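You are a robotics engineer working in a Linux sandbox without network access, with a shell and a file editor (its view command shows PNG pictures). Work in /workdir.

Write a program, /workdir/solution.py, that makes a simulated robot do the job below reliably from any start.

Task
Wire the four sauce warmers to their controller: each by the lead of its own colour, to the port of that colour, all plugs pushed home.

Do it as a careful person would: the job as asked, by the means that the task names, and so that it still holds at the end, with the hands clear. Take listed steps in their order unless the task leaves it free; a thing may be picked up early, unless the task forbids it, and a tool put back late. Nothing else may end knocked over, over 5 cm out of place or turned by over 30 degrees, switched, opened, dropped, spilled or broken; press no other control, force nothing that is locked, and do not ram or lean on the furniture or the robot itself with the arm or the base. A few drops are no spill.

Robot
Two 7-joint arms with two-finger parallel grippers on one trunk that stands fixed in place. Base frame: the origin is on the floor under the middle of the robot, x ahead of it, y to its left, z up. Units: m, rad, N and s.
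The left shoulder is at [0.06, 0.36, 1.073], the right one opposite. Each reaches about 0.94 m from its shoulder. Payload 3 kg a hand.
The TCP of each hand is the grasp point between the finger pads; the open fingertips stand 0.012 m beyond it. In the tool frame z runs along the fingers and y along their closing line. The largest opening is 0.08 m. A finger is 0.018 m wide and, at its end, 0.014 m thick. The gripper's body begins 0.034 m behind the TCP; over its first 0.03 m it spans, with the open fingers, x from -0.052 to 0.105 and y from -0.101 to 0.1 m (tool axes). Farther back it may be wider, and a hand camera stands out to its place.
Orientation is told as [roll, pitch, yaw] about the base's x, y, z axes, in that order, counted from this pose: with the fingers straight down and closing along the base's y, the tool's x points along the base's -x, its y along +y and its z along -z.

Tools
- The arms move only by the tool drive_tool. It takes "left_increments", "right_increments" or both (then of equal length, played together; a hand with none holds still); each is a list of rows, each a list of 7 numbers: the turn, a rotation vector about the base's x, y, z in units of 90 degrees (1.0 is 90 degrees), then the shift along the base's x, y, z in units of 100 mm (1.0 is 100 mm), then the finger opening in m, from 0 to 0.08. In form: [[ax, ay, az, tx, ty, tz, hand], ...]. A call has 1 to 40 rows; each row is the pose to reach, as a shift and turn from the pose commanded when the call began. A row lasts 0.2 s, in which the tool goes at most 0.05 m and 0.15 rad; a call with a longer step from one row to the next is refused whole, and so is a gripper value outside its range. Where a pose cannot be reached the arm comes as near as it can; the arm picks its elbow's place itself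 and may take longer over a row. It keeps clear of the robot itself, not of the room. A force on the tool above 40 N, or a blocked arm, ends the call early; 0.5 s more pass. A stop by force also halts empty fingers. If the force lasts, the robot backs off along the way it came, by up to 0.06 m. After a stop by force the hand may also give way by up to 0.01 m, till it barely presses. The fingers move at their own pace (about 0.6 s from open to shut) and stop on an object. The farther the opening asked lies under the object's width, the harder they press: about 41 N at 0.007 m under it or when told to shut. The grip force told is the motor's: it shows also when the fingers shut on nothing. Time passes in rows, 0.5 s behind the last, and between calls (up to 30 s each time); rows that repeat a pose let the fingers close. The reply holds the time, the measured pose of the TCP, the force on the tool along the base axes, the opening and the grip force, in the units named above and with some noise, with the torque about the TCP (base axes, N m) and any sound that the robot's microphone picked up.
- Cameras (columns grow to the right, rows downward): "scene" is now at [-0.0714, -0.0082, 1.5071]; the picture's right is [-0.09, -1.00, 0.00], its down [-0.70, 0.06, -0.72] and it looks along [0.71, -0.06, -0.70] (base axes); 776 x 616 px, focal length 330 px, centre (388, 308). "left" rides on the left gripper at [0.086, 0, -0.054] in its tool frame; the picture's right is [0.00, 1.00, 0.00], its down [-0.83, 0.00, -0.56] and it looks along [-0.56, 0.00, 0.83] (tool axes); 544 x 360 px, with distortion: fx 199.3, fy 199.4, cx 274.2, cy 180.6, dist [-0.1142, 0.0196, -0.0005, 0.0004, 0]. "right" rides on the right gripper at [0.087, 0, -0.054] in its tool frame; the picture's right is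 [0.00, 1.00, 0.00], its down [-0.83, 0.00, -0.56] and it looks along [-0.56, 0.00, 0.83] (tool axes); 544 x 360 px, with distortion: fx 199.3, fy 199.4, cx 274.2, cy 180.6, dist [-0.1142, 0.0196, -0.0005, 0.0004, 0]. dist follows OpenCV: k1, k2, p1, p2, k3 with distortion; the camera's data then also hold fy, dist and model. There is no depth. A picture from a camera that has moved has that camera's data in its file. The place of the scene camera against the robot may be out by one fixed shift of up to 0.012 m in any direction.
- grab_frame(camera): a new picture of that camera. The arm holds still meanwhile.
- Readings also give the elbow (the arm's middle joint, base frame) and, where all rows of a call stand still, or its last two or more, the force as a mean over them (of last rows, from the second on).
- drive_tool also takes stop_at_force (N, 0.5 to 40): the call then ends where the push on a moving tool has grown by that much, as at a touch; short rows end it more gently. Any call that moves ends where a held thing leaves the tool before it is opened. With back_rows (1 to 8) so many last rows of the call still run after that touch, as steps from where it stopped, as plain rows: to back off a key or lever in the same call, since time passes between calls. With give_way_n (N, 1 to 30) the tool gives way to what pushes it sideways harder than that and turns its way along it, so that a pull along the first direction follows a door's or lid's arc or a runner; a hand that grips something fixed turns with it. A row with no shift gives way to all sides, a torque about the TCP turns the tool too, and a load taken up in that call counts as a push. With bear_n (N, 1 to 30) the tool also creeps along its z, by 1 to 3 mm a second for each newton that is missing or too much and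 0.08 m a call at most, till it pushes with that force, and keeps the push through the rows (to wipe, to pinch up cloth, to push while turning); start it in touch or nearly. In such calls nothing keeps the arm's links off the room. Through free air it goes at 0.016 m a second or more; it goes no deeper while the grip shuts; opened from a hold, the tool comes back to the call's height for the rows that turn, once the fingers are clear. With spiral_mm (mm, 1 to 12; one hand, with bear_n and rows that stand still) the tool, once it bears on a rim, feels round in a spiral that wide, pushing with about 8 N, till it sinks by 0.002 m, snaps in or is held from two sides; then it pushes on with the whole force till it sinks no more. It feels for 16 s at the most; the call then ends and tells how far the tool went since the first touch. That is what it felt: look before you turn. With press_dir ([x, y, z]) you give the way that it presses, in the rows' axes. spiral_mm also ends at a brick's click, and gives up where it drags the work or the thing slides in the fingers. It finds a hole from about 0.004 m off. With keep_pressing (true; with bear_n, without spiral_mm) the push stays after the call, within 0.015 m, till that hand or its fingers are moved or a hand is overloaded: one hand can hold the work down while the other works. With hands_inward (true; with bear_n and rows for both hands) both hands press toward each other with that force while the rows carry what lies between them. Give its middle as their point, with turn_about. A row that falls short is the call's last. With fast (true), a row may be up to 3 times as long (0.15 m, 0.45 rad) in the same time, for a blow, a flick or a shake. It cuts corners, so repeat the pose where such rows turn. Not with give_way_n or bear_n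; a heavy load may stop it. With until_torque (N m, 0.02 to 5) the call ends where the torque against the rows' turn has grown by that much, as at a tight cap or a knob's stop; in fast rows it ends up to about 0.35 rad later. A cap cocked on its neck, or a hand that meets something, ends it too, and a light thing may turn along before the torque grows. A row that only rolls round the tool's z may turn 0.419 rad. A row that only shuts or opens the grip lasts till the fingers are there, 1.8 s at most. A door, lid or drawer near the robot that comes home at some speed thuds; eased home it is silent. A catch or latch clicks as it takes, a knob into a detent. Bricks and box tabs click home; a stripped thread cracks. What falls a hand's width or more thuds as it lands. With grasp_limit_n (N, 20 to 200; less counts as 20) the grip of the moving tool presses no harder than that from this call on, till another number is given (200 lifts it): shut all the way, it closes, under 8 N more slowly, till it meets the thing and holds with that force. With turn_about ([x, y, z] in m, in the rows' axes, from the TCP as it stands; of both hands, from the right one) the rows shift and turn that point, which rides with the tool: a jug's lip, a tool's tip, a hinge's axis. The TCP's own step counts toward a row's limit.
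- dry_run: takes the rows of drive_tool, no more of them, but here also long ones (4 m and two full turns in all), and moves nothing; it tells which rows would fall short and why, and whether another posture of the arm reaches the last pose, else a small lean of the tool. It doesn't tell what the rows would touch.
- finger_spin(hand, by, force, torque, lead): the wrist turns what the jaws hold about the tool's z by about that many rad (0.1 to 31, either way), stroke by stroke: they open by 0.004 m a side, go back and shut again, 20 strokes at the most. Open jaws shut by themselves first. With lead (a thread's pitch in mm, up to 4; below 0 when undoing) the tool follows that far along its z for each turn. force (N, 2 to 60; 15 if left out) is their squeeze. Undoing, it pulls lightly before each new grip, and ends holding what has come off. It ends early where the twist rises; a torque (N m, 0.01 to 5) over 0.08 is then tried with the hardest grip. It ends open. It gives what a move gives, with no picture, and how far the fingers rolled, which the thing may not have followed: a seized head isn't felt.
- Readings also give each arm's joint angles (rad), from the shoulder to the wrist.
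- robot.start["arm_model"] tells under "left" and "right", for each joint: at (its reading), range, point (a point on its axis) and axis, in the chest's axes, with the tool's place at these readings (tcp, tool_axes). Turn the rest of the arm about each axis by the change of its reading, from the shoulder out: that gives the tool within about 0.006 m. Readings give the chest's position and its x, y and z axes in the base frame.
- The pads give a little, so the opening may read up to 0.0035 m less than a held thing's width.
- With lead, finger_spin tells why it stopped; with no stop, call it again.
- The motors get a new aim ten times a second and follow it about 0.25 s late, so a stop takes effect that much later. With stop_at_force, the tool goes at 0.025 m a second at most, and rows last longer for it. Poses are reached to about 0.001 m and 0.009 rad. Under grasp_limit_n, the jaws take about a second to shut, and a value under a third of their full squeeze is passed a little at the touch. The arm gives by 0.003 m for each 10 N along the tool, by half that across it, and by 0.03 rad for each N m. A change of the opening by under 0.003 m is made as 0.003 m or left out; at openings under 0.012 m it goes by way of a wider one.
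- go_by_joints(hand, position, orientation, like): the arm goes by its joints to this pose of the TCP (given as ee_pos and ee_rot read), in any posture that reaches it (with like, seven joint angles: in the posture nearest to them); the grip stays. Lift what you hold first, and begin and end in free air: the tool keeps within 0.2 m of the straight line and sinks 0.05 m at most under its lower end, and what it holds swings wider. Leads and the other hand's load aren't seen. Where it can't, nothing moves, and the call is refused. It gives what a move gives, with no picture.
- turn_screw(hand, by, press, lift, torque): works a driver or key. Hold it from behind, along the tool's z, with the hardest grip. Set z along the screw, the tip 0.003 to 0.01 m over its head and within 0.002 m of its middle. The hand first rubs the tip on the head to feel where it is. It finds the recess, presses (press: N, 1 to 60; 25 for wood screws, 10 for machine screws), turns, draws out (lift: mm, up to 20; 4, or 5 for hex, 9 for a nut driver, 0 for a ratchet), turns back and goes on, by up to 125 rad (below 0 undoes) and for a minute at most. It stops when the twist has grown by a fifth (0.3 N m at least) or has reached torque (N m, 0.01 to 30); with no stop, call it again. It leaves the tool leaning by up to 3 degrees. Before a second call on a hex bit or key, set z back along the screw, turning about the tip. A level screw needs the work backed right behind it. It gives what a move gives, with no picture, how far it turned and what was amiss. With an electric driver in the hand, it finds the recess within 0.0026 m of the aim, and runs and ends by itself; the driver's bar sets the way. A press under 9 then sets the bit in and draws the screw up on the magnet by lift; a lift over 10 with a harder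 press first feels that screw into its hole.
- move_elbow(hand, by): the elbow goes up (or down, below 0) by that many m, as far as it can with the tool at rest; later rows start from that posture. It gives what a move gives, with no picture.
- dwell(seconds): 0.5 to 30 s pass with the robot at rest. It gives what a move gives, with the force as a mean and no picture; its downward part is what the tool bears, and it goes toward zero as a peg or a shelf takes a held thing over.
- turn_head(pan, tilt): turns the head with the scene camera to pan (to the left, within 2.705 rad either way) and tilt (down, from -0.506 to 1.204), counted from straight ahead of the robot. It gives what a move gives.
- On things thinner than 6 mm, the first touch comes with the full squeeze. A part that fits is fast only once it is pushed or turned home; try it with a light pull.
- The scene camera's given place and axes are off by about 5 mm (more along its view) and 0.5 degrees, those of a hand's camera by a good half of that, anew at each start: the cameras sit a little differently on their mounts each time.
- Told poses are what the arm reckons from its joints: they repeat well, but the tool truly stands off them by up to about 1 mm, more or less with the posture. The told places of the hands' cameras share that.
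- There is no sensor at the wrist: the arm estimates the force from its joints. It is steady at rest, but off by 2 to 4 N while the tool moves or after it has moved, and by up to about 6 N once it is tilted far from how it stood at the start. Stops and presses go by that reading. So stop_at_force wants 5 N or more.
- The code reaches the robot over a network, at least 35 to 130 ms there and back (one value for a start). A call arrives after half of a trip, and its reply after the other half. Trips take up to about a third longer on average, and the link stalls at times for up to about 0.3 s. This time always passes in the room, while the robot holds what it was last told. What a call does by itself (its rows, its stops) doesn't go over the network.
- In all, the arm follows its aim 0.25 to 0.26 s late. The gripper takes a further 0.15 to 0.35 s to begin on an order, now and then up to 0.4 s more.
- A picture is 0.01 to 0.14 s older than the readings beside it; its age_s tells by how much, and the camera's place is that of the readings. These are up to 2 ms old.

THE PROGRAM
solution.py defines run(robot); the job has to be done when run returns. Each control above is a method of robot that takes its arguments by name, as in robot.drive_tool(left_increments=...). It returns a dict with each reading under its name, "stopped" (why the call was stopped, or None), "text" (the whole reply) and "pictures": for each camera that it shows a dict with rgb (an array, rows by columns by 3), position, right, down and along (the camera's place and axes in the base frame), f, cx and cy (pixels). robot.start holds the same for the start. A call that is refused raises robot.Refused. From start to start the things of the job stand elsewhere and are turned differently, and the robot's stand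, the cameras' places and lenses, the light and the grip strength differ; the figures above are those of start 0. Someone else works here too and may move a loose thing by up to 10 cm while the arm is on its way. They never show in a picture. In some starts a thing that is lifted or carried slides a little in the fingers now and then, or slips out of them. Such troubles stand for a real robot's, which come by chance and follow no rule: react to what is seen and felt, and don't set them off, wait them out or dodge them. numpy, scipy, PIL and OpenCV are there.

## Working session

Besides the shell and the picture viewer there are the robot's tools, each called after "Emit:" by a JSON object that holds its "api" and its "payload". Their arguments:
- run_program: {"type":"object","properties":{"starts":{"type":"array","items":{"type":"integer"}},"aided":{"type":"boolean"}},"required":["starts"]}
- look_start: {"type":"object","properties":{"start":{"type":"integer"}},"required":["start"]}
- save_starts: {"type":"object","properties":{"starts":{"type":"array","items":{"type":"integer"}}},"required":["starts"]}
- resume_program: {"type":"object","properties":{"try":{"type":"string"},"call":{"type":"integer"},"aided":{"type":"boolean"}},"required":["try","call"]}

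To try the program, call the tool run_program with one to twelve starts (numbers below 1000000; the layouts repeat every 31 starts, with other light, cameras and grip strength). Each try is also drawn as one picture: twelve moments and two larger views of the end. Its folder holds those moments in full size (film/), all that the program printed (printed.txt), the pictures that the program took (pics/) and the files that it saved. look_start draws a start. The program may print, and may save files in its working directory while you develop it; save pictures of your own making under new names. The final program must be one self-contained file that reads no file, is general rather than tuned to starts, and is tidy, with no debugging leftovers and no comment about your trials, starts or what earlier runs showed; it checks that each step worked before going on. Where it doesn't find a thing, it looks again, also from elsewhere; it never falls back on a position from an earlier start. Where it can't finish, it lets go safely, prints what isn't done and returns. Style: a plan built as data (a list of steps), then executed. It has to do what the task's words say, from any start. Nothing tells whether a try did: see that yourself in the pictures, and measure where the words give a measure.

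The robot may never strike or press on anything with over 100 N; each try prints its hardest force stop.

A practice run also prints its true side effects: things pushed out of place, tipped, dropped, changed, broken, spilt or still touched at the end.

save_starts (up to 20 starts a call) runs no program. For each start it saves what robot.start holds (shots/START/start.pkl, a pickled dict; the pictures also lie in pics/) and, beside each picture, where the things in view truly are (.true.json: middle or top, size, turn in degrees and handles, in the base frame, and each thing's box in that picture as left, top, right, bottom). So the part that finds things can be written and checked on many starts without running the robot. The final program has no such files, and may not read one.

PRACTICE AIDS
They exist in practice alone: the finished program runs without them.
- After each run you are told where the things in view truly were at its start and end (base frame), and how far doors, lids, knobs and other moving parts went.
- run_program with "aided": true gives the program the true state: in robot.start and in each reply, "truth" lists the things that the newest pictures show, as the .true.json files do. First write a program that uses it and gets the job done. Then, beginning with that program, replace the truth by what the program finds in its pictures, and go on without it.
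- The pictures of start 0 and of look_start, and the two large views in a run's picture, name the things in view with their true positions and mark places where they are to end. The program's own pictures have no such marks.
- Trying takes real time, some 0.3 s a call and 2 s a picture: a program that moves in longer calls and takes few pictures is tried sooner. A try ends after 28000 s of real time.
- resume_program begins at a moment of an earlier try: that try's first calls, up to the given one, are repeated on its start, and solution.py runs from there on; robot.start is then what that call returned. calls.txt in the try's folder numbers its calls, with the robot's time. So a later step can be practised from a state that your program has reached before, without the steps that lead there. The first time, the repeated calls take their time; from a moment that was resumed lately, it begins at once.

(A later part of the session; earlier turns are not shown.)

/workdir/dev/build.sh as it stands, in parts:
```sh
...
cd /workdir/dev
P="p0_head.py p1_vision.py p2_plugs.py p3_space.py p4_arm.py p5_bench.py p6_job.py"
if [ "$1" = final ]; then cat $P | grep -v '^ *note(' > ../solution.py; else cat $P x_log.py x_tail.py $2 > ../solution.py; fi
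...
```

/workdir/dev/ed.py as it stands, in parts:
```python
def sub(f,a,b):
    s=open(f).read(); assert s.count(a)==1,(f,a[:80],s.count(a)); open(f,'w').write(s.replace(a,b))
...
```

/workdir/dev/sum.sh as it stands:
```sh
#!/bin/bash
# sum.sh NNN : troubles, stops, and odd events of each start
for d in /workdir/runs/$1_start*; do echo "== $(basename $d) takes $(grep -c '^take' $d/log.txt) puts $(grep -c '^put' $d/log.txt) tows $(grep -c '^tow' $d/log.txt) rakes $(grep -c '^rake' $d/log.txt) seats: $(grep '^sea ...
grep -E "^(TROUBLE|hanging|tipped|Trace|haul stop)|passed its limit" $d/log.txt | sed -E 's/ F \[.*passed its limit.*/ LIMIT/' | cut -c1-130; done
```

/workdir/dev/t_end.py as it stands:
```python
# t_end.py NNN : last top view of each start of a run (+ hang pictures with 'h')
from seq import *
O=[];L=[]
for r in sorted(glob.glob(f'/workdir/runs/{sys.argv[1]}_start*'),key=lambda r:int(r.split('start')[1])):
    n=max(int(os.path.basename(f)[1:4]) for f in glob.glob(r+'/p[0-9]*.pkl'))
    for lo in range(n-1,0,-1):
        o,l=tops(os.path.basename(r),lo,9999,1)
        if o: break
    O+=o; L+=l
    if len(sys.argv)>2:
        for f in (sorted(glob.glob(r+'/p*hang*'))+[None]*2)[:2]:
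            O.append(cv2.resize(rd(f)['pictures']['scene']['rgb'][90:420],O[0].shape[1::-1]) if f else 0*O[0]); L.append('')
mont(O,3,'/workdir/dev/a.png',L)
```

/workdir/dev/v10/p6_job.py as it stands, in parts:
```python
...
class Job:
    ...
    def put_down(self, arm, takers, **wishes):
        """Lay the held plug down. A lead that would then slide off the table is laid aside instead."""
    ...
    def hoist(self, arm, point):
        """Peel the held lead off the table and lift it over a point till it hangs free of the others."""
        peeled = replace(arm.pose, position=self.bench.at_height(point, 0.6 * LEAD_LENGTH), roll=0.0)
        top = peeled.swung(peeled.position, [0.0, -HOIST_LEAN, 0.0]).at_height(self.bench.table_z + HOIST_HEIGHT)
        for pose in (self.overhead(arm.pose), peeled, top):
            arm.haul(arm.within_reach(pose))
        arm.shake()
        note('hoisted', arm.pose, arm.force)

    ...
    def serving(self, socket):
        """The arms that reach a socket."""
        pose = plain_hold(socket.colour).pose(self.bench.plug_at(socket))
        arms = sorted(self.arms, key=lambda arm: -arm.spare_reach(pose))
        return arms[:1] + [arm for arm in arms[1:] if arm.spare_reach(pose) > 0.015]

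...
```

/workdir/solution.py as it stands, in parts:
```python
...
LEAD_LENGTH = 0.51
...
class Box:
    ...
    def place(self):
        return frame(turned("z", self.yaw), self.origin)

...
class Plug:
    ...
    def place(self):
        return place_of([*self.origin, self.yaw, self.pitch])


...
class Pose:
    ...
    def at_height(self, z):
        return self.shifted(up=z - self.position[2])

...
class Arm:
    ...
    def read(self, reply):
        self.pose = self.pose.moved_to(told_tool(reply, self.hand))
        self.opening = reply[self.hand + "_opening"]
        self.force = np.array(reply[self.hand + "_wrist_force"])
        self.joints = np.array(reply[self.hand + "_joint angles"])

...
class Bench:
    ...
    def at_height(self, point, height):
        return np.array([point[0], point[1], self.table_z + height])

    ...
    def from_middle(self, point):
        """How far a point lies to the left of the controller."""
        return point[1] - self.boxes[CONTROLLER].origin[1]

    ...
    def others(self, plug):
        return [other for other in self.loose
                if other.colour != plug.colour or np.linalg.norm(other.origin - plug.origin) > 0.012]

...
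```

Emit:
{"api": "run_program", "payload": {"starts": [153,133,131,146,151,147,152,141,140,148,128,125], "aided": true}}

```text
start 153: the program ran to its end; ended at 1465 s after 672 calls; force stops 0; side effects: none; picture: runs/059_start153/film.png
truly, at the start (base frame, m): red lead middle [0.572, -0.196, 0.742]; red plug middle [0.579, -0.045, 0.746], turned -86.0 degrees; red plug middle [0.622, -0.054, 0.746], turned -7.0 degrees; yellow lead middle [0.651, 0.236, 0.743]; yellow plug middle [0.545, 0.124, 0.746], turned 128.0 degrees; yellow plug middle [0.585, 0.103, 0.746], turned -108.0 degrees; green lead middle [0.662, -0.364, 0.742]; green plug middle [0.647, -0.214, 0.746], turned -158.0 degrees; green plug middle [0.691, -0.216, 0.746], turned -3.0 degrees; blue lead middle [0.696, 0.135, 0.743]; blue plug middle [0.676, -0.015, 0.746], turned 1.0 degrees; blue plug middle [0.719, -0.012, 0.746], turned -14.0 degrees; curry warmer middle [0.792, 0.132, 0.808], turned -90.0 degrees; gravy warmer middle [0.838, 0.293, 0.808], turned -79.0 degrees; pesto warmer middle [0.814, -0.23, 0.808], turned -89.0 degrees
truly, at the end (base frame, m): red lead middle [0.671, 0.153, 0.776]; red plug middle [0.763, 0.276, 0.773], turned -171.0 degrees; red plug middle [0.73, -0.024, 0.774], turned 121.0 degrees; yellow lead middle [0.577, 0.078, 0.75]; yellow plug middle [0.73, 0.02, 0.774], turned -116.0 degrees; yellow plug middle [0.713, 0.132, 0.774], turned -168.0 degrees; green lead middle [0.595, -0.182, 0.753]; green plug middle [0.735, -0.231, 0.774], turned 19.0 degrees; green plug middle [0.731, -0.112, 0.774], turned 17.0 degrees; blue lead middle [0.608, -0.202, 0.754]; blue plug middle [0.743, -0.356, 0.774], turned -166.0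 degrees; blue plug middle [0.73, -0.069, 0.774], turned -123.0 degrees; cream warmer middle [0.814, -0.391, 0.808], turned -116.0 degrees
All eight plugs are home.

start 133: the program ran to its end; ended at 1844 s after 802 calls; force stops 0; side effects: none; picture: runs/059_start133/film.png
truly, at the start (base frame, m): red lead middle [0.575, -0.273, 0.742]; red plug middle [0.617, -0.128, 0.746], turned -14.0 degrees; red plug middle [0.657, -0.146, 0.746], turned -17.0 degrees; yellow lead middle [0.7, 0.199, 0.743]; yellow plug middle [0.627, 0.068, 0.746], turned -136.0 degrees; yellow plug middle [0.668, 0.051, 0.746], turned 167.0 degrees; green lead middle [0.699, -0.206, 0.742]; green plug middle [0.671, -0.055, 0.746], turned 103.0 degrees; green plug middle [0.714, -0.061, 0.746], turned 64.0 degrees; blue lead middle [0.746, 0.3, 0.744]; blue plug middle [0.692, 0.157, 0.746], turned -90.0 degrees; blue plug middle [0.739, 0.151, 0.746], turned 148.0 degrees; pesto warmer middle [0.807, -0.142, 0.808], turned -91.0 degrees; gravy warmer middle [0.828, 0.401, 0.808], turned -73.0 degrees; curry warmer middle [0.839, 0.241, 0.808], turned -87.0 degrees; cream warmer middle [0.873, -0.308, 0.808], turned -103.0 degrees
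truly, at the end (base frame, m): red lead middle [0.699, 0.241, 0.77]; red plug middle [0.767, 0.381, 0.773], turned -167.0 degrees; red plug middle [0.761, 0.07, 0.774], turned 168.0 degrees; yellow lead middle [0.617, 0.185, 0.749]; yellow plug middle [0.763, 0.114, 0.774], turned -167.0 degrees; yellow plug middle [0.759, 0.238, 0.774], turned 170.0 degrees; green lead middle [0.598, -0.081, 0.75]; green plug middle [0.756, -0.018, 0.774], turned 33.0 degrees; green plug middle [0.728, -0.141, 0.774], turned -43.0 degrees; blue lead middle [0.652, -0.133, 0.763]; blue plug middle [0.758, 0.026, 0.773], turned 36.0 degrees; blue plug middle [0.795, -0.291, 0.773], turned -16.0 degrees; gravy warmer middle [0.844, 0.404, 0.808], turned -73.0 degrees
All eight plugs are home.

start 131: the program ran to its end; ended at 1479 s after 667 calls; force stops 0; side effects: none; picture: runs/059_start131/film.png
truly, at the start (base frame, m): red lead middle [0.617, -0.242, 0.743]; red plug middle [0.558, -0.101, 0.746], turned 27.0 degrees; red plug middle [0.595, -0.096, 0.746], turned 54.0 degrees; yellow lead middle [0.504, 0.264, 0.739]; yellow plug middle [0.547, 0.119, 0.746], turned -134.0 degrees; yellow plug middle [0.587, 0.138, 0.746], turned -155.0 degrees; green lead middle [0.65, -0.158, 0.743]; green plug middle [0.624, -0.012, 0.746], turned 175.0 degrees; green plug middle [0.667, -0.006, 0.746], turned 88.0 degrees; blue lead middle [0.688, 0.35, 0.742]; blue plug middle [0.678, 0.199, 0.746], turned 113.0 degrees; blue plug middle [0.722, 0.203, 0.746], turned 78.0 degrees; cream warmer middle [0.816, -0.276, 0.808], turned -96.0 degrees; pesto warmer middle [0.791, -0.138, 0.808], turned -91.0 degrees; gravy warmer middle [0.773, 0.389,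 0.808], turned -85.0 degrees; warmer controller middle [0.77, 0.048, 0.771], turned -94.0 degrees
truly, at the end (base frame, m): red lead middle [0.638, 0.232, 0.771]; red plug middle [0.697, 0.074, 0.774], turned -93.0 degrees; red plug middle [0.694, 0.383, 0.774], turned 94.0 degrees; yellow lead middle [0.703, 0.213, 0.756]; yellow plug middle [0.699, 0.118, 0.774], turned -108.0 degrees; yellow plug middle [0.748, 0.23, 0.774], turned 16.0 degrees; green lead middle [0.565, -0.091, 0.753]; green plug middle [0.712, -0.138, 0.774], turned 4.0 degrees; green plug middle [0.692, -0.014, 0.774], turned 9.0 degrees; blue lead middle [0.59, -0.123, 0.754]; blue plug middle [0.737, -0.268, 0.774], turned -137.0 degrees; blue plug middle [0.694, 0.03, 0.774], turned -163.0 degrees; gravy warmer middle [0.773, 0.389, 0.808], turned -86.0 degrees; cream warmer middle [0.816, -0.276, 0.808], turned -96.0 degrees
All eight plugs are home.

start 146: the program ran to its end; ended at 1448 s after 669 calls; force stops 0; side effects: none; picture: runs/059_start146/film.png
truly, at the start (base frame, m): red lead middle [0.619, -0.156, 0.742]; red plug middle [0.602, -0.007, 0.746], turned -77.0 degrees; red plug middle [0.646, -0.008, 0.746], turned 2.0 degrees; yellow lead middle [0.63, 0.284, 0.744]; yellow plug middle [0.55, 0.158, 0.746], turned 7.0 degrees; yellow plug middle [0.588, 0.137, 0.746], turned -8.0 degrees; green lead middle [0.691, -0.294, 0.742]; green plug middle [0.659, -0.146, 0.746], turned -152.0 degrees; green plug middle [0.703, -0.143, 0.746], turned 3.0 degrees; blue lead middle [0.653, 0.269, 0.744]; blue plug middle [0.666, 0.116, 0.746], turned -82.0 degrees; blue plug middle [0.705, 0.13, 0.746], turned 54.0 degrees; gravy warmer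 middle [0.782, 0.328, 0.808], turned -85.0 degrees; curry warmer middle [0.812, 0.176, 0.808], turned -83.0 degrees; pesto warmer middle [0.806, -0.192, 0.808], turned -95.0 degrees; cream warmer middle [0.886, -0.334, 0.808], turned -91.0 degrees
truly, at the end (base frame, m): red lead middle [0.65, 0.189, 0.761]; red plug middle [0.704, 0.321, 0.773], turned -173.0 degrees; red plug middle [0.726, 0.017, 0.775], turned 179.0 degrees; yellow lead middle [0.703, 0.165, 0.758]; yellow plug middle [0.727, 0.061, 0.774], turned -54.0 degrees; yellow plug middle [0.733, 0.165, 0.774], turned 170.0 degrees; green lead middle [0.587, -0.135, 0.752]; green plug middle [0.727, -0.185, 0.774], turned -38.0 degrees; green plug middle [0.723, -0.071, 0.774], turned 25.0 degrees; blue lead middle [0.679, -0.191, 0.77]; blue plug middle [0.806, -0.333, 0.774], turned -97.0 degrees; blue plug middle [0.724, -0.028, 0.774], turned 88.0 degrees; gravy warmer middle [0.783, 0.328, 0.808], turned -85.0 degrees
All eight plugs are home.

start 151: the program ran to its end; ended at 1536 s after 655 calls; force stops 0; side effects: none; picture: runs/059_start151/film.png
truly, at the start (base frame, m): red lead middle [0.583, -0.184, 0.742]; red plug middle [0.562, -0.035, 0.746], turned -75.0 degrees; red plug middle [0.606, -0.035, 0.746], turned 4.0 degrees; yellow lead middle [0.632, 0.336, 0.742]; yellow plug middle [0.614, 0.186, 0.746], turned -178.0 degrees; yellow plug middle [0.658, 0.187, 0.746], turned -33.0 degrees; green lead middle [0.661, -0.237, 0.742]; green plug middle [0.637, -0.088, 0.746], turned -155.0 degrees; green plug middle [0.681, -0.087, 0.746], turned 1.0 degrees; blue lead middle [0.514, 0.166, 0.74]; blue plug middle [0.584, 0.032, 0.746],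 turned -138.0 degrees; blue plug middle [0.62, 0.058, 0.746], turned -149.0 degrees; curry warmer middle [0.77, 0.19, 0.808], turned -94.0 degrees; pesto warmer middle [0.786, -0.179, 0.808], turned -89.0 degrees; gravy warmer middle [0.854, 0.341, 0.808], turned -81.0 degrees; cream warmer middle [0.829, -0.318, 0.808], turned -87.0 degrees
truly, at the end (base frame, m): red lead middle [0.651, 0.189, 0.773]; red plug middle [0.775, 0.327, 0.773], turned 117.0 degrees; red plug middle [0.704, 0.02, 0.774], turned 105.0 degrees; yellow lead middle [0.552, 0.133, 0.749]; yellow plug middle [0.702, 0.064, 0.774], turned -154.0 degrees; yellow plug middle [0.691, 0.195, 0.774], turned 174.0 degrees; green lead middle [0.697, -0.179, 0.77]; green plug middle [0.706, -0.068, 0.774], turned -73.0 degrees; green plug middle [0.706, -0.18, 0.774], turned 136.0 degrees; blue lead middle [0.64, -0.191, 0.756]; blue plug middle [0.705, -0.024, 0.774], turned -87.0 degrees; blue plug middle [0.75, -0.322, 0.774], turned -135.0 degrees; cream warmer middle [0.829, -0.318, 0.808], turned -87.0 degrees; curry warmer middle [0.77, 0.19, 0.808], turned -94.0 degrees
All eight plugs are home.

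start 147: the program ran to its end; ended at 1627 s after 712 calls; force stops 0; side effects: none; picture: runs/059_start147/film.png
truly, at the start (base frame, m): red lead middle [0.568, -0.163, 0.743]; red plug middle [0.552, -0.01, 0.746], turned 82.0 degrees; red plug middle [0.593, -0.018, 0.746], turned 61.0 degrees; yellow lead middle [0.617, 0.322, 0.742]; yellow plug middle [0.55, 0.187, 0.746], turned 158.0 degrees; yellow plug middle [0.592, 0.173, 0.746], turned 74.0 degrees; green lead middle [0.624, -0.174, 0.743]; green plug middle [0.635, -0.027, 0.746], turned -171.0 degrees; green plug middle [0.677, -0.028, 0.746], turned 154.0 degrees; blue lead middle [0.555, 0.206, 0.744]; blue plug middle [0.587, 0.061, 0.746], turned -66.0 degrees; blue plug middle [0.628, 0.079, 0.746], turned -66.0 degrees; curry warmer middle [0.77, 0.184, 0.808], turned -86.0 degrees; gravy warmer middle [0.791, 0.345, 0.808], turned -68.0 degrees; cream warmer middle [0.8, -0.328, 0.808], turned -83.0 degrees; warmer controller middle [0.779, 0.003, 0.771], turned -90.0 degrees
truly, at the end (base frame, m): red lead middle [0.65, 0.194, 0.766]; red plug middle [0.732, 0.32, 0.774], turned 111.0 degrees; red plug middle [0.705, 0.025, 0.774], turned 104.0 degrees; yellow lead middle [0.66, 0.163, 0.754]; yellow plug middle [0.705, 0.068, 0.774], turned -68.0 degrees; yellow plug middle [0.69, 0.177, 0.774], turned 25.0 degrees; green lead middle [0.714, -0.173, 0.773]; green plug middle [0.705, -0.063, 0.774], turned -80.0 degrees; green plug middle [0.733, -0.187, 0.774], turned -34.0 degrees; blue lead middle [0.589, -0.182, 0.754]; blue plug middle [0.722, -0.337, 0.774], turned 81.0 degrees; blue plug middle [0.705, -0.02, 0.774], turned 131.0 degrees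; gravy warmer middle [0.806, 0.349, 0.808], turned -68.0 degrees; cream warmer middle [0.8, -0.328, 0.808], turned -83.0 degrees; curry warmer middle [0.769, 0.184, 0.808], turned -86.0 degrees
All eight plugs are home.

start 152: the program ran to its end; ended at 1808 s after 759 calls; force stops 0; side effects: none; picture: runs/059_start152/film.png
truly, at the start (base frame, m): red lead middle [0.738, -0.188, 0.773]; red plug middle [0.67, -0.068, 0.746], turned -44.0 degrees; red plug middle [0.711, -0.051, 0.746], turned 123.0 degrees; yellow lead middle [0.562, 0.254, 0.74]; yellow plug middle [0.605, 0.109, 0.746], turned -69.0 degrees; yellow plug middle [0.644, 0.127, 0.746], turned -153.0 degrees; green lead middle [0.652, -0.324, 0.742]; green plug middle [0.668, -0.174, 0.746], turned 134.0 degrees; green plug middle [0.711, -0.185, 0.746], turned 79.0 degrees; blue lead middle [0.764, 0.248, 0.742]; blue plug middle [0.699, 0.112, 0.746], turned 36.0 degrees; blue plug middle [0.741, 0.099, 0.746], turned 80.0 degrees; pesto warmer middle [0.825, -0.241, 0.808], turned -97.0 degrees; gravy warmer middle [0.844, 0.303, 0.808], turned -77.0 degrees; curry warmer middle [0.899, 0.144, 0.808], turned -79.0 degrees; warmer controller middle [0.838, -0.045, 0.771], turned -85.0 degrees
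truly, at the end (base frame, m): red lead middle [0.716, 0.15, 0.755]; red plug middle [0.768, 0.29, 0.774], turned -79.0 degrees; red plug middle [0.775, -0.021, 0.773], turned 89.0 degrees; yellow lead middle [0.656, 0.089, 0.749]; yellow plug middle [0.776, 0.023, 0.774], turned -107.0 degrees; yellow plug middle [0.821, 0.13, 0.774], turned -153.0 degrees; green lead middle [0.735, -0.217, 0.77]; green plug middle [0.747, -0.231, 0.774], turned -161.0 degrees; green plug middle [0.774, -0.109, 0.774], turned 97.0 degrees; blue lead middle [0.671, -0.224, 0.753]; blue plug middle [0.775, -0.065, 0.774], turned 119.0 degrees; blue plug middle [0.792, -0.385, 0.774], turned 18.0 degrees
All eight plugs are home.

start 141: the program ran to its end; ended at 1320 s after 563 calls; force stops 0; side effects: none; picture: runs/059_start141/film.png
truly, at the start (base frame, m): red lead middle [0.571, -0.223, 0.743]; red plug middle [0.537, -0.076, 0.746], turned 141.0 degrees; red plug middle [0.581, -0.073, 0.746], turned -178.0 degrees; yellow lead middle [0.673, 0.256, 0.742]; yellow plug middle [0.655, 0.106, 0.746], turned -177.0 degrees; yellow plug middle [0.699, 0.108, 0.746], turned -33.0 degrees; green lead middle [0.638, -0.279, 0.743]; green plug middle [0.667, -0.133, 0.746], turned -122.0 degrees; green plug middle [0.71, -0.145, 0.746], turned -36.0 degrees; blue lead middle [0.758, 0.084, 0.742]; blue plug middle [0.667, -0.037, 0.746], turned -64.0 degrees; blue plug middle [0.706, -0.058, 0.746], turned -87.0 degrees; curry warmer middle [0.792, 0.134, 0.809], turned -84.0 degrees; gravy warmer middle [0.812, 0.285, 0.808], turned -80.0 degrees; pesto warmer middle [0.823, -0.243, 0.808], turned -94.0 degrees; warmer controller middle [0.827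, -0.057, 0.771], turned -97.0 degrees
truly, at the end (base frame, m): red lead middle [0.618, 0.116, 0.752]; red plug middle [0.734, 0.271, 0.774], turned -153.0 degrees; red plug middle [0.755, -0.026, 0.774], turned -140.0 degrees; yellow lead middle [0.595, 0.055, 0.751]; yellow plug middle [0.761, 0.017, 0.774], turned -97.0 degrees; yellow plug middle [0.714, 0.126, 0.774], turned -174.0 degrees; green lead middle [0.6, -0.169, 0.75]; green plug middle [0.745, -0.114, 0.774], turned -5.0 degrees; green plug middle [0.743, -0.238, 0.774], turned 33.0 degrees; blue lead middle [0.657, -0.219, 0.758]; blue plug middle [0.75, -0.07, 0.774], turned 75.0 degrees; blue plug middle [0.777, -0.38, 0.774], turned -136.0 degrees; gravy warmer middle [0.812, 0.285, 0.808], turned -80.0 degrees; cream warmer middle [0.851, -0.408, 0.808], turned -111.0 degrees
All eight plugs are home.

start 140: the program ran to its end; ended at 1452 s after 641 calls; force stops 0; side effects: none; picture: runs/059_start140/film.png
truly, at the start (base frame, m): red lead middle [0.603, -0.103, 0.755]; red plug middle [0.616, 0.041, 0.746], turned -3.0 degrees; red plug middle [0.653, 0.04, 0.746], turned -22.0 degrees; yellow lead middle [0.587, 0.348, 0.743]; yellow plug middle [0.532, 0.206, 0.746], turned 118.0 degrees; yellow plug middle [0.575, 0.197, 0.746], turned -114.0 degrees; green lead middle [0.681, -0.218, 0.742]; green plug middle [0.644, -0.073, 0.746], turned -122.0 degrees; green plug middle [0.686, -0.067, 0.746], turned 117.0 degrees; blue lead middle [0.629, 0.297, 0.743]; blue plug middle [0.633, 0.15, 0.746], turned -163.0 degrees; blue plug middle [0.677, 0.151, 0.746], turned 175.0 degrees; curry warmer middle [0.841, 0.226, 0.808], turned -84.0 degrees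; pesto warmer middle [0.8, -0.139, 0.808], turned -96.0 degrees; gravy warmer middle [0.864, 0.402, 0.808], turned -61.0 degrees; cream warmer middle [0.809, -0.29, 0.808], turned -102.0 degrees
truly, at the end (base frame, m): red lead middle [0.69, 0.221, 0.765]; red plug middle [0.794, 0.363, 0.773], turned -153.0 degrees; red plug middle [0.708, 0.07, 0.774], turned 88.0 degrees; yellow lead middle [0.597, 0.191, 0.749]; yellow plug middle [0.71, 0.113, 0.774], turned -92.0 degrees; yellow plug middle [0.765, 0.219, 0.773], turned -178.0 degrees; green lead middle [0.576, -0.095, 0.752]; green plug middle [0.722, -0.132, 0.774], turned 41.0 degrees; green plug middle [0.704, -0.019, 0.774], turned 51.0 degrees; blue lead middle [0.604, -0.121, 0.763]; blue plug middle [0.706, 0.025, 0.774], turned -109.0 degrees; blue plug middle [0.731, -0.274, 0.773], turned 164.0 degrees; cream warmer middle [0.809, -0.29, 0.808], turned -102.0 degrees
All eight plugs are home.

start 148: the program ran to its end; ended at 1203 s after 538 calls; force stops 0; side effects: none; picture: runs/059_start148/film.png
truly, at the start (base frame, m): red lead middle [0.58, -0.252, 0.743]; red plug middle [0.574, -0.102, 0.747], turned -98.0 degrees; red plug middle [0.622, -0.107, 0.746], turned 25.0 degrees; yellow lead middle [0.611, 0.379, 0.742]; yellow plug middle [0.617, 0.228, 0.746], turned -169.0 degrees; yellow plug middle [0.66, 0.236, 0.746], turned -24.0 degrees; green lead middle [0.59, -0.067, 0.742]; green plug middle [0.638, 0.076, 0.746], turned -55.0 degrees; green plug middle [0.677, 0.056, 0.746], turned 14.0 degrees; blue lead middle [0.713, 0.3, 0.742]; blue plug middle [0.66, 0.158, 0.746], turned 180.0 degrees; blue plug middle [0.703, 0.149, 0.746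], turned -41.0 degrees; pesto warmer middle [0.85, -0.126, 0.808], turned -83.0 degrees; gravy warmer middle [0.84, 0.382, 0.808], turned -85.0 degrees; curry warmer middle [0.86, 0.24, 0.808], turned -90.0 degrees; cream warmer middle [0.94, -0.272, 0.808], turned -96.0 degrees
truly, at the end (base frame, m): red lead middle [0.685, 0.244, 0.773]; red plug middle [0.761, 0.377, 0.773], turned -173.0 degrees; red plug middle [0.756, 0.074, 0.775], turned -177.0 degrees; yellow lead middle [0.623, 0.19, 0.749]; yellow plug middle [0.752, 0.118, 0.774], turned -136.0 degrees; yellow plug middle [0.781, 0.24, 0.774], turned -163.0 degrees; green lead middle [0.624, -0.094, 0.752]; green plug middle [0.766, -0.013, 0.774], turned 2.0 degrees; green plug middle [0.772, -0.136, 0.774], turned -8.0 degrees; blue lead middle [0.688, -0.137, 0.755]; blue plug middle [0.861, -0.263, 0.773], turned -110.0 degrees; blue plug middle [0.761, 0.03, 0.774], turned -117.0 degrees; gravy warmer middle [0.841, 0.384, 0.808], turned -86.0 degrees
All eight plugs are home.

start 128: the program ran to its end; ended at 1196 s after 525 calls; force stops 0; side effects: none; picture: runs/059_start128/film.png
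truly, at the start (base frame, m): red lead middle [0.574, -0.278, 0.742]; red plug middle [0.542, -0.131, 0.746], turned 75.0 degrees; red plug middle [0.584, -0.129, 0.746], turned 2.0 degrees; yellow lead middle [0.605, 0.265, 0.742]; yellow plug middle [0.538, 0.13, 0.746], turned 163.0 degrees; yellow plug middle [0.58, 0.116, 0.746], turned -53.0 degrees; green lead middle [0.615, -0.265, 0.744]; green plug middle [0.646, -0.117, 0.746], turned 60.0 degrees; green plug middle [0.682, -0.132, 0.746], turned -27.0 degrees; blue lead middle [0.707, 0.114, 0.742]; blue plug middle [0.634, -0.013, 0.746], turned -117.0 degrees; blue plug middle [0.673, -0.033, 0.746], turned -117.0 degrees; curry warmer middle [0.833, 0.199, 0.808], turned -88.0 degrees; gravy warmer middle [0.853, 0.347, 0.808], turned -77.0 degrees; pesto warmer middle [0.843, -0.186, 0.808], turned -90.0 degrees; warmer controller middle [0.82, 0.006, 0.771], turned -86.0 degrees
truly, at the end (base frame, m): red lead middle [0.692, 0.181, 0.773]; red plug middle [0.776, 0.328, 0.773], turned -176.0 degrees; red plug middle [0.744, 0.022, 0.775], turned 178.0 degrees; yellow lead middle [0.603, 0.131, 0.75]; yellow plug middle [0.741, 0.067, 0.774], turned -169.0 degrees; yellow plug middle [0.754, 0.196, 0.774], turned 169.0 degrees; green lead middle [0.612, -0.142, 0.752]; green plug middle [0.75, -0.065, 0.774], turned -6.0 degrees; blue lead middle [0.656, -0.184, 0.755]; blue plug middle [0.819, -0.327, 0.774], turned -134.0 degrees; blue plug middle [0.747, -0.021, 0.774], turned -130.0 degrees
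All eight plugs are home.

start 125: the program ran to its end; ended at 1268 s after 566 calls; force stops 0; side effects: none; picture: runs/059_start125/film.png
truly, at the start (base frame, m): red lead middle [0.583, -0.134, 0.742]; red plug middle [0.557, 0.015, 0.746], turned -73.0 degrees; red plug middle [0.601, 0.016, 0.746], turned 6.0 degrees; yellow lead middle [0.555, 0.298, 0.743]; yellow plug middle [0.541, 0.145, 0.746], turned 118.0 degrees; yellow plug middle [0.584, 0.152, 0.746], turned -115.0 degrees; green lead middle [0.786, -0.21, 0.742]; green plug middle [0.679, -0.104, 0.746], turned -42.0 degrees; green plug middle [0.714, -0.078, 0.746], turned -141.0 degrees; blue lead middle [0.62, 0.242, 0.743]; blue plug middle [0.634, 0.095, 0.746], turned -3.0 degrees; blue plug middle [0.677, 0.1, 0.746], turned 25.0 degrees; gravy warmer middle [0.782, 0.329, 0.808], turned -85.0 degrees; pesto warmer middle [0.899, -0.186, 0.808], turned -101.0 degrees; curry warmer middle [0.81, 0.19, 0.808], turned -90.0 degrees; warmer controller middle [0.827, 0.004, 0.771], turned -85.0 degrees
truly, at the end (base frame, m): red lead middle [0.664, 0.182, 0.773]; red plug middle [0.703, 0.321, 0.773], turned -169.0 degrees; red plug middle [0.752, 0.018, 0.775], turned -170.0 degrees; yellow lead middle [0.596, 0.121, 0.75]; yellow plug middle [0.748, 0.062, 0.774], turned -162.0 degrees; yellow plug middle [0.731, 0.19, 0.774], turned -157.0 degrees; green lead middle [0.689, -0.178, 0.757]; green plug middle [0.817, -0.142, 0.774], turned -102.0 degrees; green plug middle [0.761, -0.07, 0.774], turned -84.0 degrees; blue lead middle [0.692, -0.183, 0.757]; blue plug middle [0.757, -0.026, 0.774], turned -132.0 degrees; blue plug middle [0.83, -0.328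, 0.774], turned 165.0 degrees; gravy warmer middle [0.782, 0.329, 0.808], turned -84.0 degrees
All eight plugs are home.
```

```bash
cd /workdir/dev; ./sum.sh 059 | cut -c1-200 | head -60; grep -h "^overhang" ../runs/059_*/log.txt | awk '{print $2}' | sort -n | uniq -c; grep -c "^start over" ../runs/059_*/log.txt; python3 t_end.py 059 2>&1 | tail -14 | cut -c1-160
```

```text
== 059_start125 takes 0 puts 5 tows 0 rakes 0 seats: 0.8 1.0 0.7 0.9 1.8 1.7 1.0 1.9 
== 059_start128 takes 0 puts 3 tows 0 rakes 0 seats: 1.5 0.8 1.3 0.3 2.9 2.5 1.2 2.4 
== 059_start131 takes 0 puts 7 tows 1 rakes 1 seats: 1.1 0.8 0.8 0.7 2.8 1.8 1.3 1.2 
tipped P[803. 392. 882.] y4 t0.04 r0.00 [-9.9  2.8  5.1] 0.0195 @127 p26
TROUBLE the right arm fell short @275 p53
TROUBLE there is no room behind the blue plug @316 p63
== 059_start133 takes 0 puts 8 tows 1 rakes 1 seats: 1.2 0.9 1.7 1.8 2.8 2.4 1.4 2.2 
tipped P[857. 410. 883.] y18 t0.04 r0.01 [-8.   1.1  1.3] 0.0195 @131 p28
TROUBLE the fingers didn't shut on the green plug @189 p38
TROUBLE there is no room behind the blue plug @266 p52
TROUBLE there is no room to pinch the lead @276 p56
TROUBLE the right arm fell short @383 p74
== 059_start140 takes 0 puts 7 tows 0 rakes 0 seats: 1.3 1.0 1.3 1.4 2.4 2.6 1.6 2.1 
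TROUBLE the fingers didn't shut on the blue plug @229 p43
TROUBLE the red plug isn't properly in the fingers @531 p94
TROUBLE the red plug isn't properly in the fingers @558 p100
== 059_start141 takes 0 puts 5 tows 0 rakes 0 seats: 1.5 1.0 0.9 0.5 2.3 2.0 1.7 1.2 
tipped P[820. 137. 882.] y6 t0.05 r0.00 [-8.7  2.9  5.3] 0.0198 @122 p24
== 059_start146 takes 0 puts 9 tows 0 rakes 0 seats: 1.1 0.6 0.6 1.2 1.7 1.6 0.9 2.5 
TROUBLE the right arm fell short @276 p56
== 059_start147 takes 0 puts 6 tows 1 rakes 1 seats: 1.2 1.1 1.2 0.1 1.5 1.5 0.9 1.0 
TROUBLE there is no room behind the red plug @615 p102
== 059_start148 takes 0 puts 4 tows 0 rakes 0 seats: 0.7 0.8 0.7 1.3 1.9 1.8 0.8 2.9 
== 059_start151 takes 0 puts 6 tows 0 rakes 0 seats: 1.5 0.5 0.7 1.4 3.2 2.5 1.3 2.3 
TROUBLE the fingers didn't shut on the green plug @118 p24
== 059_start152 takes 0 puts 9 tows 0 rakes 0 seats: 1.3 0.9 1.1 0.6 1.8 1.4 2.3 0.8 
tipped P[871. 309. 881.] y-22 t0.17 r-0.09 [-10.7   6.1   2. ] 0.0194 @123 p24
== 059_start153 takes 0 puts 8 tows 0 rakes 0 seats: 1.1 0.9 1.2 1.0 2.5 1.6 1.4 2.3 
     27 0
      1 3
      1 10
      2 11
../runs/059_start125/log.txt:0
../runs/059_start128/log.txt:0
../runs/059_start131/log.txt:1
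../runs/059_start133/log.txt:1
../runs/059_start140/log.txt:1
../runs/059_start141/log.txt:0
../runs/059_start146/log.txt:1
../runs/059_start147/log.txt:1
../runs/059_start148/log.txt:0
../runs/059_start151/log.txt:1
../runs/059_start152/log.txt:1
../runs/059_start153/log.txt:0
```

```bash
cd /workdir/dev; for s in 131 133 146; do echo == $s; grep -B9 -A6 "fell short" ../runs/059_start$s/log.txt | cut -c1-250; done | head -60
```

```text
== 131
  #270 pic 53 right
hover blue[596.2  82.3 747.5] y276 p-2.9 0.9028 @270 p53
      err [ 0.2 -0.7  1.5]
  #271 [616.2 1s] r2 [0.5956, 0.085, 0.7803] [0.003, -0.3, -1.478] F [1.0, -0.8, 0.1] op 0.0218   
  #272 [618.1 2s] r7 [0.5964, 0.0848, 0.755] [0.002, -0.297, -1.473] F [0.9, -1.4, -0.5] op 0.0218 {'stop_at_force': 8.0}  
  #273 [619.5 2s] r2 [0.5965, 0.0848, 0.7552] [0.002, -0.297, -1.473] F [0.9, -1.5, -0.7] op 0.0122   
hold [ 2.4 -0.  -8.6] 0.0122 @273 p53
  #274 [626.3 20s] r8 [0.596, 0.0853, 0.9098] [0.002, -0.297, -1.473] F [0.2, -1.1, -2.2] op 0.0122 {'stop_at_force': 10.0}  
  #275 [632.1 18s] r9 [0.5633, 0.1449, 1.0191] [-0.005, -0.297, -1.47] F [0.8, -2.1, -1.7] op 0.0122 {'stop_at_force': 10.0}  ['right hand out of reach, approached as far as the arm can: row 8 (row 8: the arm would meet the other arm; short by 0.015 
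TROUBLE the right arm fell short @275 p53
put blue[597.   81.9 746.6] y-86 p0.0 0.0000 0.0000 @275 p53
carry 0.0980 0.0000 @275 p53
  #276 [641.6 24s] r10 [0.5631, 0.1441, 0.8377] [-0.005, -0.297, -1.47] F [2.0, 0.3, -0.2] op 0.0122 {'stop_at_force': 10.0}  
  #277 [644.9 9s] r4 [0.5966, 0.0847, 0.8385] [0.004, -0.304, -1.497] F [1.8, -0.7, -0.8] op 0.0122 {'stop_at_force': 10.0}  
  #278 [649.5 13s] r20 [0.5972, 0.0848, 0.7598] [0.001, -0.297, -1.506] F [-0.6, -0.5, -0.5] op 0.0122 {'stop_at_force': 6.0}  
  #279 [650.5 2s] r2 [0.5962, 0.0834, 0.7552] [0.0, -0.297, -1.496] F [2.1, -0.7, 1.1] op 0.0122 {'stop_at_force': 6.0}  
== 133
  #378 [875.4 3s] r2 [0.7824, -0.5774, 0.7566] [0.003, -0.3, -1.553] F [-0.6, 1.3, 1.1] op 0.0121   
hold [ 2.7  0.  -9.2] 0.0121 @378 p74
carry 0.1150 0.0600 @378 p74
  #379 [880.2 14s] r5 [0.7823, -0.5777, 0.8558] [0.003, -0.3, -1.553] F [1.3, 0.3, -1.0] op 0.0121 {'stop_at_force': 10.0}  
  #380 [896.8 48s] r20 [0.7131, -0.1848, 0.8556] [0.0, -0.3, -0.587] F [3.0, -0.8, -0.5] op 0.0121 {'stop_at_force': 10.0}  
  #381 [906.2 25s] r11 [0.6736, 0.0311, 0.8563] [0.0, -0.298, -0.054] F [0.4, 1.1, 0.9] op 0.0121 {'stop_at_force': 10.0}  
carry 0.0980 0.0600 @381 p74
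  #382 [907.5 3s] r1 [0.6739, 0.0315, 0.8386] [0.0, -0.298, -0.054] F [1.1, 0.1, 2.0] op 0.0121 {'stop_at_force': 10.0}  
  #383 [909.5 5s] r4 [0.7055, 0.029, 0.8384] [0.0, -0.298, -0.054] F [0.2, 1.2, 0.7] op 0.0121 {'stop_at_force': 10.0}  ['right hand out of reach, approached as far as the arm can: row 3 (row 3: joint 1, 2 at its end (1 is at the shoulder); short by 
TROUBLE the right arm fell short @383 p74
put blue[701.   32.9 747.3] y0 p0.0 0.0000 0.0000 @383 p74
carry 0.0980 0.0000 @383 p74
  #384 [912.0 3s] r1 [0.7057, 0.0289, 0.8385] [0.0, -0.298, -0.054] F [0.5, 1.1, 1.0] op 0.0121 {'stop_at_force': 10.0}  
  #385 [913.0 2s] r1 [0.6981, 0.0327, 0.8385] [-0.002, -0.3, -0.002] F [2.3, -0.5, 0.2] op 0.0121 {'stop_at_force': 10.0}  
  #386 [917.6 14s] r20 [0.6971, 0.0309, 0.7652] [0.007, -0.302, 0.003] F [2.4, 1.0, 1.3] op 0.0121 {'stop_at_force': 6.0}  ['right hand out of reach, approached as far as the arm can: row 20 (row 20: joint 1, 2 at its end (1 is at the shoulder); shor
  #387 [918.6 3s] r3 [0.6971, 0.0313, 0.7625] [0.007, -0.302, 0.003] F [1.3, 0.1, 1.1] op 0.0121 {'stop_at_force': 6.0}  ['right hand out of reach, approached as far as the arm can: row 2 (row 2: joint 1, 2 at its end (1 is at the shoulder); short by
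== 146
  #271 pic 56 right
hover blue[598.2  23.9 747.6] y277 p-0.1 0.9028 @271 p56
      err [ 0.2 -1.1  1.6]
  #272 [590.5 1s] r2 [0.598, 0.0255, 0.78] [-0.004, -0.3, -1.454] F [1.3, -0.8, 0.7] op 0.0217   
  #273 [592.4 2s] r7 [0.5979, 0.0277, 0.7549] [-0.004, -0.3, -1.454] F [1.0, 0.5, 0.3] op 0.0217 {'stop_at_force': 8.0}  
  #274 [593.8 2s] r2 [0.5979, 0.0276, 0.7549] [-0.004, -0.3, -1.454] F [1.1, 0.5, 0.4] op 0.0122   
hold [ 3.7 -0.  -8.6] 0.0122 @274 p56
  #275 [600.5 19s] r8 [0.5977, 0.0276, 0.9092] [-0.004, -0.3, -1.454] F [0.4, -0.8, -0.7] op 0.0122 {'stop_at_force': 10.0}  
  #276 [607.1 20s] r9 [0.5848, 0.1231, 1.0248] [0.003, -0.302, -1.455] F [0.9, -0.7, 0.5] op 0.0122 {'stop_at_force': 10.0}  ['right hand out of reach, approached as far as the arm can: row 8 (row 8: the arm would meet the other arm; short by 0.007 m
TROUBLE the right arm fell short @276 p56
put blue[623.  114.9 746.3] y-86 p0.0 0.0000 0.0000 @276 p56
carry 0.0980 0.0000 @276 p56
  #277 [617.1 25s] r10 [0.585, 0.1224, 0.8382] [0.005, -0.302, -1.455] F [0.0, -0.2, 0.5] op 0.0122 {'stop_at_force': 10.0}  
  #278 [619.1 6s] r2 [0.6224, 0.1196, 0.8379] [0.003, -0.296, -1.501] F [-0.3, 0.3, -0.9] op 0.0122 {'stop_at_force': 10.0}  
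  #279 [623.7 14s] r20 [0.6227, 0.1184, 0.7587] [-0.003, -0.299, -1.499] F [1.3, -0.1, 1.2] op 0.0122 {'stop_at_force': 6.0}  
  #280 [624.5 2s] r1 [0.6223, 0.1182, 0.7554] [-0.002, -0.299, -1.499] F [1.1, 0.6, -0.3] op 0.0122 {'stop_at_force': 6.0}  
```

```bash
cd /workdir/dev; python3 - <<'EOF'
from ed import *
sub('p6_job.py','''        """Peel the held lead off the table and lift it over a point till it hangs free of the others."""
        peeled = replace(arm.pose, position=self.bench.at_height(point, 0.6 * LEAD_LENGTH), roll=0.0)
''','''        """Peel the held lead off the table and lift it till it hangs free of the others.

        That is done over a point, or as near to it as the other arm allows.
        """
        spot = point[0], arm.side * max(arm.side * point[1], -0.05)
        peeled = replace(arm.pose, position=self.bench.at_height(spot, 0.6 * LEAD_LENGTH), roll=0.0)
''')
EOF
./build.sh final; cp ../solution.py final_v10.py; cp p*.py v10/; cd ..; python3 - <<'EOF'
import ast,re,collections
s=open('solution.py').read(); t=ast.parse(s)
names=collections.Counter(re.findall(r'[A-Za-z_]\w*',s))
defs=[n.name for n in ast.walk(t) if isinstance(n,(ast.FunctionDef,ast.ClassDef))]+[x.id for n in t.body if isinstance(n,ast.Assign) for x in n.targets if isinstance(x,ast.Name)]
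print('unused',[d for d in defs if names[d]<2])
for f in ast.walk(t):
    if isinstance(f,ast.FunctionDef):
        st={n.id for n in ast.walk(f) if isinstance(n,ast.Name) and isinstance(n.ctx,ast.Store)}|{a.arg for a in f.args.args}
        ld={n.id for n in ast.walk(f) if isinstance(n,ast.Name) and isinstance(n.ctx,ast.Load)}
        u=st-ld-{'_','self'}
        if u: print(f.name,u)
print(max(map(len,s.splitlines())), [i+1 for i,l in enumerate(s.splitlines()) if len(l)>125])
print(re.findall(r'.*\b(?:note|open|truth|pickle|start\d|debug)\b\(.*',s)); print('blank runs', len(re.findall(r'\n\n\n\n',s)))
EOF
```

```text
2293 solution.py
unused ['run', '__str__']
126 [2106, 2207]
[]
blank runs 0
```

```bash
cd /workdir; sed -n '2106p;2207p' solution.py; grep -n "#" solution.py | grep -v "^[0-9]*:# ---" | grep -v "# --------" | cut -c1-150 | sed -n '30,80p'; sed -n 140,428p dev/p1_vision.py | grep -n '"""' | cut -c1-150
```

```text
        places.append(self.put_down(arm, self.serving(socket), margin=0.03 * min(len(places) + 1, 3), suits=lambda place: all(
                    self.put_down(puller, self.arms, suits=lambda place: pusher.side * bench.from_middle(place.origin) > 0.03)
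65:HOIST_LEAN = 0.45              # of the fingers ahead, so that the hand reaches over the table up there
66:PASSING_GRIP = 0.045           # how far under a plug the other hand takes its lead
67:TIPPING = 0.15                 # lean of a warmer that lets a lead out from under its front feet
68:TOW_HEIGHT = 0.015             # by which a pinched lead is lifted
69:CARRY_HEIGHTS = 0.098, 0.115, 0.135, TRAVEL_HEIGHT   # the lower, the less the rest of the lead stirs
71:# The way of the hand in laying a lead aside: in from the edge, out from the middle, height, yaw.
75:# Turns of the hand against a plug, and its leans as (tilt, roll), that a grasp may have.
79:# Turns of the hand toward the robot's middle, and its tilts, with which it may take a warmer's knob.
82:# Where along a covered plug the open fingers may come down, to slide up to its body from there.
85:# Shifts of the places from which the hands look over the table: ahead, outward, up.
88:# Colours as (log red/green, log green/blue).
464:    colours: tuple              # of its sockets, from left to right
876:    along: float = 0.0          # where the fingers meet it, from its middle toward the pin
877:    turn: float = 0.0           # of the hand against it; it swings into line as the fingers shut
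880:    clearance: float = 0.001    # of the fingertips over what it lies on
881:    entry: float = 0.0          # how far along from there they come down, to push a covering lead off
914:    offset: np.ndarray          # of its middle from the TCP: ahead, left, up
915:    tilt: float                 # of the tool when the plug is level
916:    backward: bool = False      # the pin points at the camera
917:    sure: bool = True           # the plug can't have moved since it was last seen
918:    least_opening: float = 0.009    # at less than this, it has slipped out
957:        self.hold = None            # how it holds a plug, if it does
958:        self.rest_joints = None     # its posture when it first stood at rest
1138:        self.edge = None            # two points on the table's near edge
1140:        self.loose = []             # plugs that lie on the table
1141:        self.filled = set()         # sockets with a plug in them
1142:        self.felt_home = set()      # those of them where it was felt to go home
1143:        self.home = set()           # those where it is seen to be home
1144:        self.views = []             # the latest ones, with the boxes masked out
1490:        self.tries = collections.Counter()      # of each means, since a plug was last picked up
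1491:        self.cleared = collections.Counter()    # tries at moving plugs out of the way of each socket
1492:        self.relaid = collections.defaultdict(list)     # where each socket's plug was laid down for a better hold
1493:        self.pressed = collections.Counter()    # tries at pressing each socket's plug home
1494:        self.restarted = set()                  # the colours of the leads that were begun anew
1495:        self.watched = None                     # the point last looked at closely
1496:        self.surveyed = False                   # nothing was touched since the last survey
2083:        if self.tries["towing"] % 3 == 2:       # this plug is hard to get at
30:    """The frame of a thing from its position, yaw and upward pitch."""
35:    """Move a thing till the edges of its model lie on those in the views.
40:    """
71:    """The tip and the outer edge of the black finger pads, in the tool frame."""
82:    """The shift in pixels that best lays one pad's edges on the picture."""
95:    """The camera's true place on the tool, from its own pads; None if they don't fit."""
129:    """Slide a pattern over the table at several turns.
133:    """
163:    """The strongest separate matches as (score, place, yaw)."""
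180:    """A warmer or the controller. Its origin is on the front face, level with the sockets;
181:    x points into the box, y to the left."""
230:    """A coloured band on the front and the top, over a light plate in a dark face."""
247:    """A row of labels of all four colours, with no colour round it."""
261:    """The order of the colours over the controller's ports, from left to right."""
272:    """Refine a box on the edges of its front. Returns it and the share of edges that agree."""
280:    """What looks like the controller or the warmer of a colour in an area, the surest first."""
```

```bash
cd /workdir/dev; python3 - <<'EOF'
from ed import *
f='p6_job.py'
sub(f,'''        places.append(self.put_down(arm, self.serving(socket), margin=0.03 * min(len(places) + 1, 3), suits=lambda place: all(
            np.linalg.norm(place.origin - earlier.origin) > 0.05 for earlier in places[-3:])))
''','''
        def is_new(place):
            return all(np.linalg.norm(place.origin - earlier.origin) > 0.05 for earlier in places[-3:])

        places.append(self.put_down(arm, self.serving(socket), margin=0.03 * min(len(places) + 1, 3), suits=is_new))
''')
sub(f,'''                    self.put_down(puller, self.arms, suits=lambda place: pusher.side * bench.from_middle(place.origin) > 0.03)
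''','''                    self.put_down(puller, self.arms,
                                  suits=lambda place: pusher.side * bench.from_middle(place.origin) > 0.03)
''')
EOF
./build.sh final; cp ../solution.py final_v10.py; cp p*.py v10/; grep -n "note(" ../solution.py | head
```

```text
2297 solution.py
```

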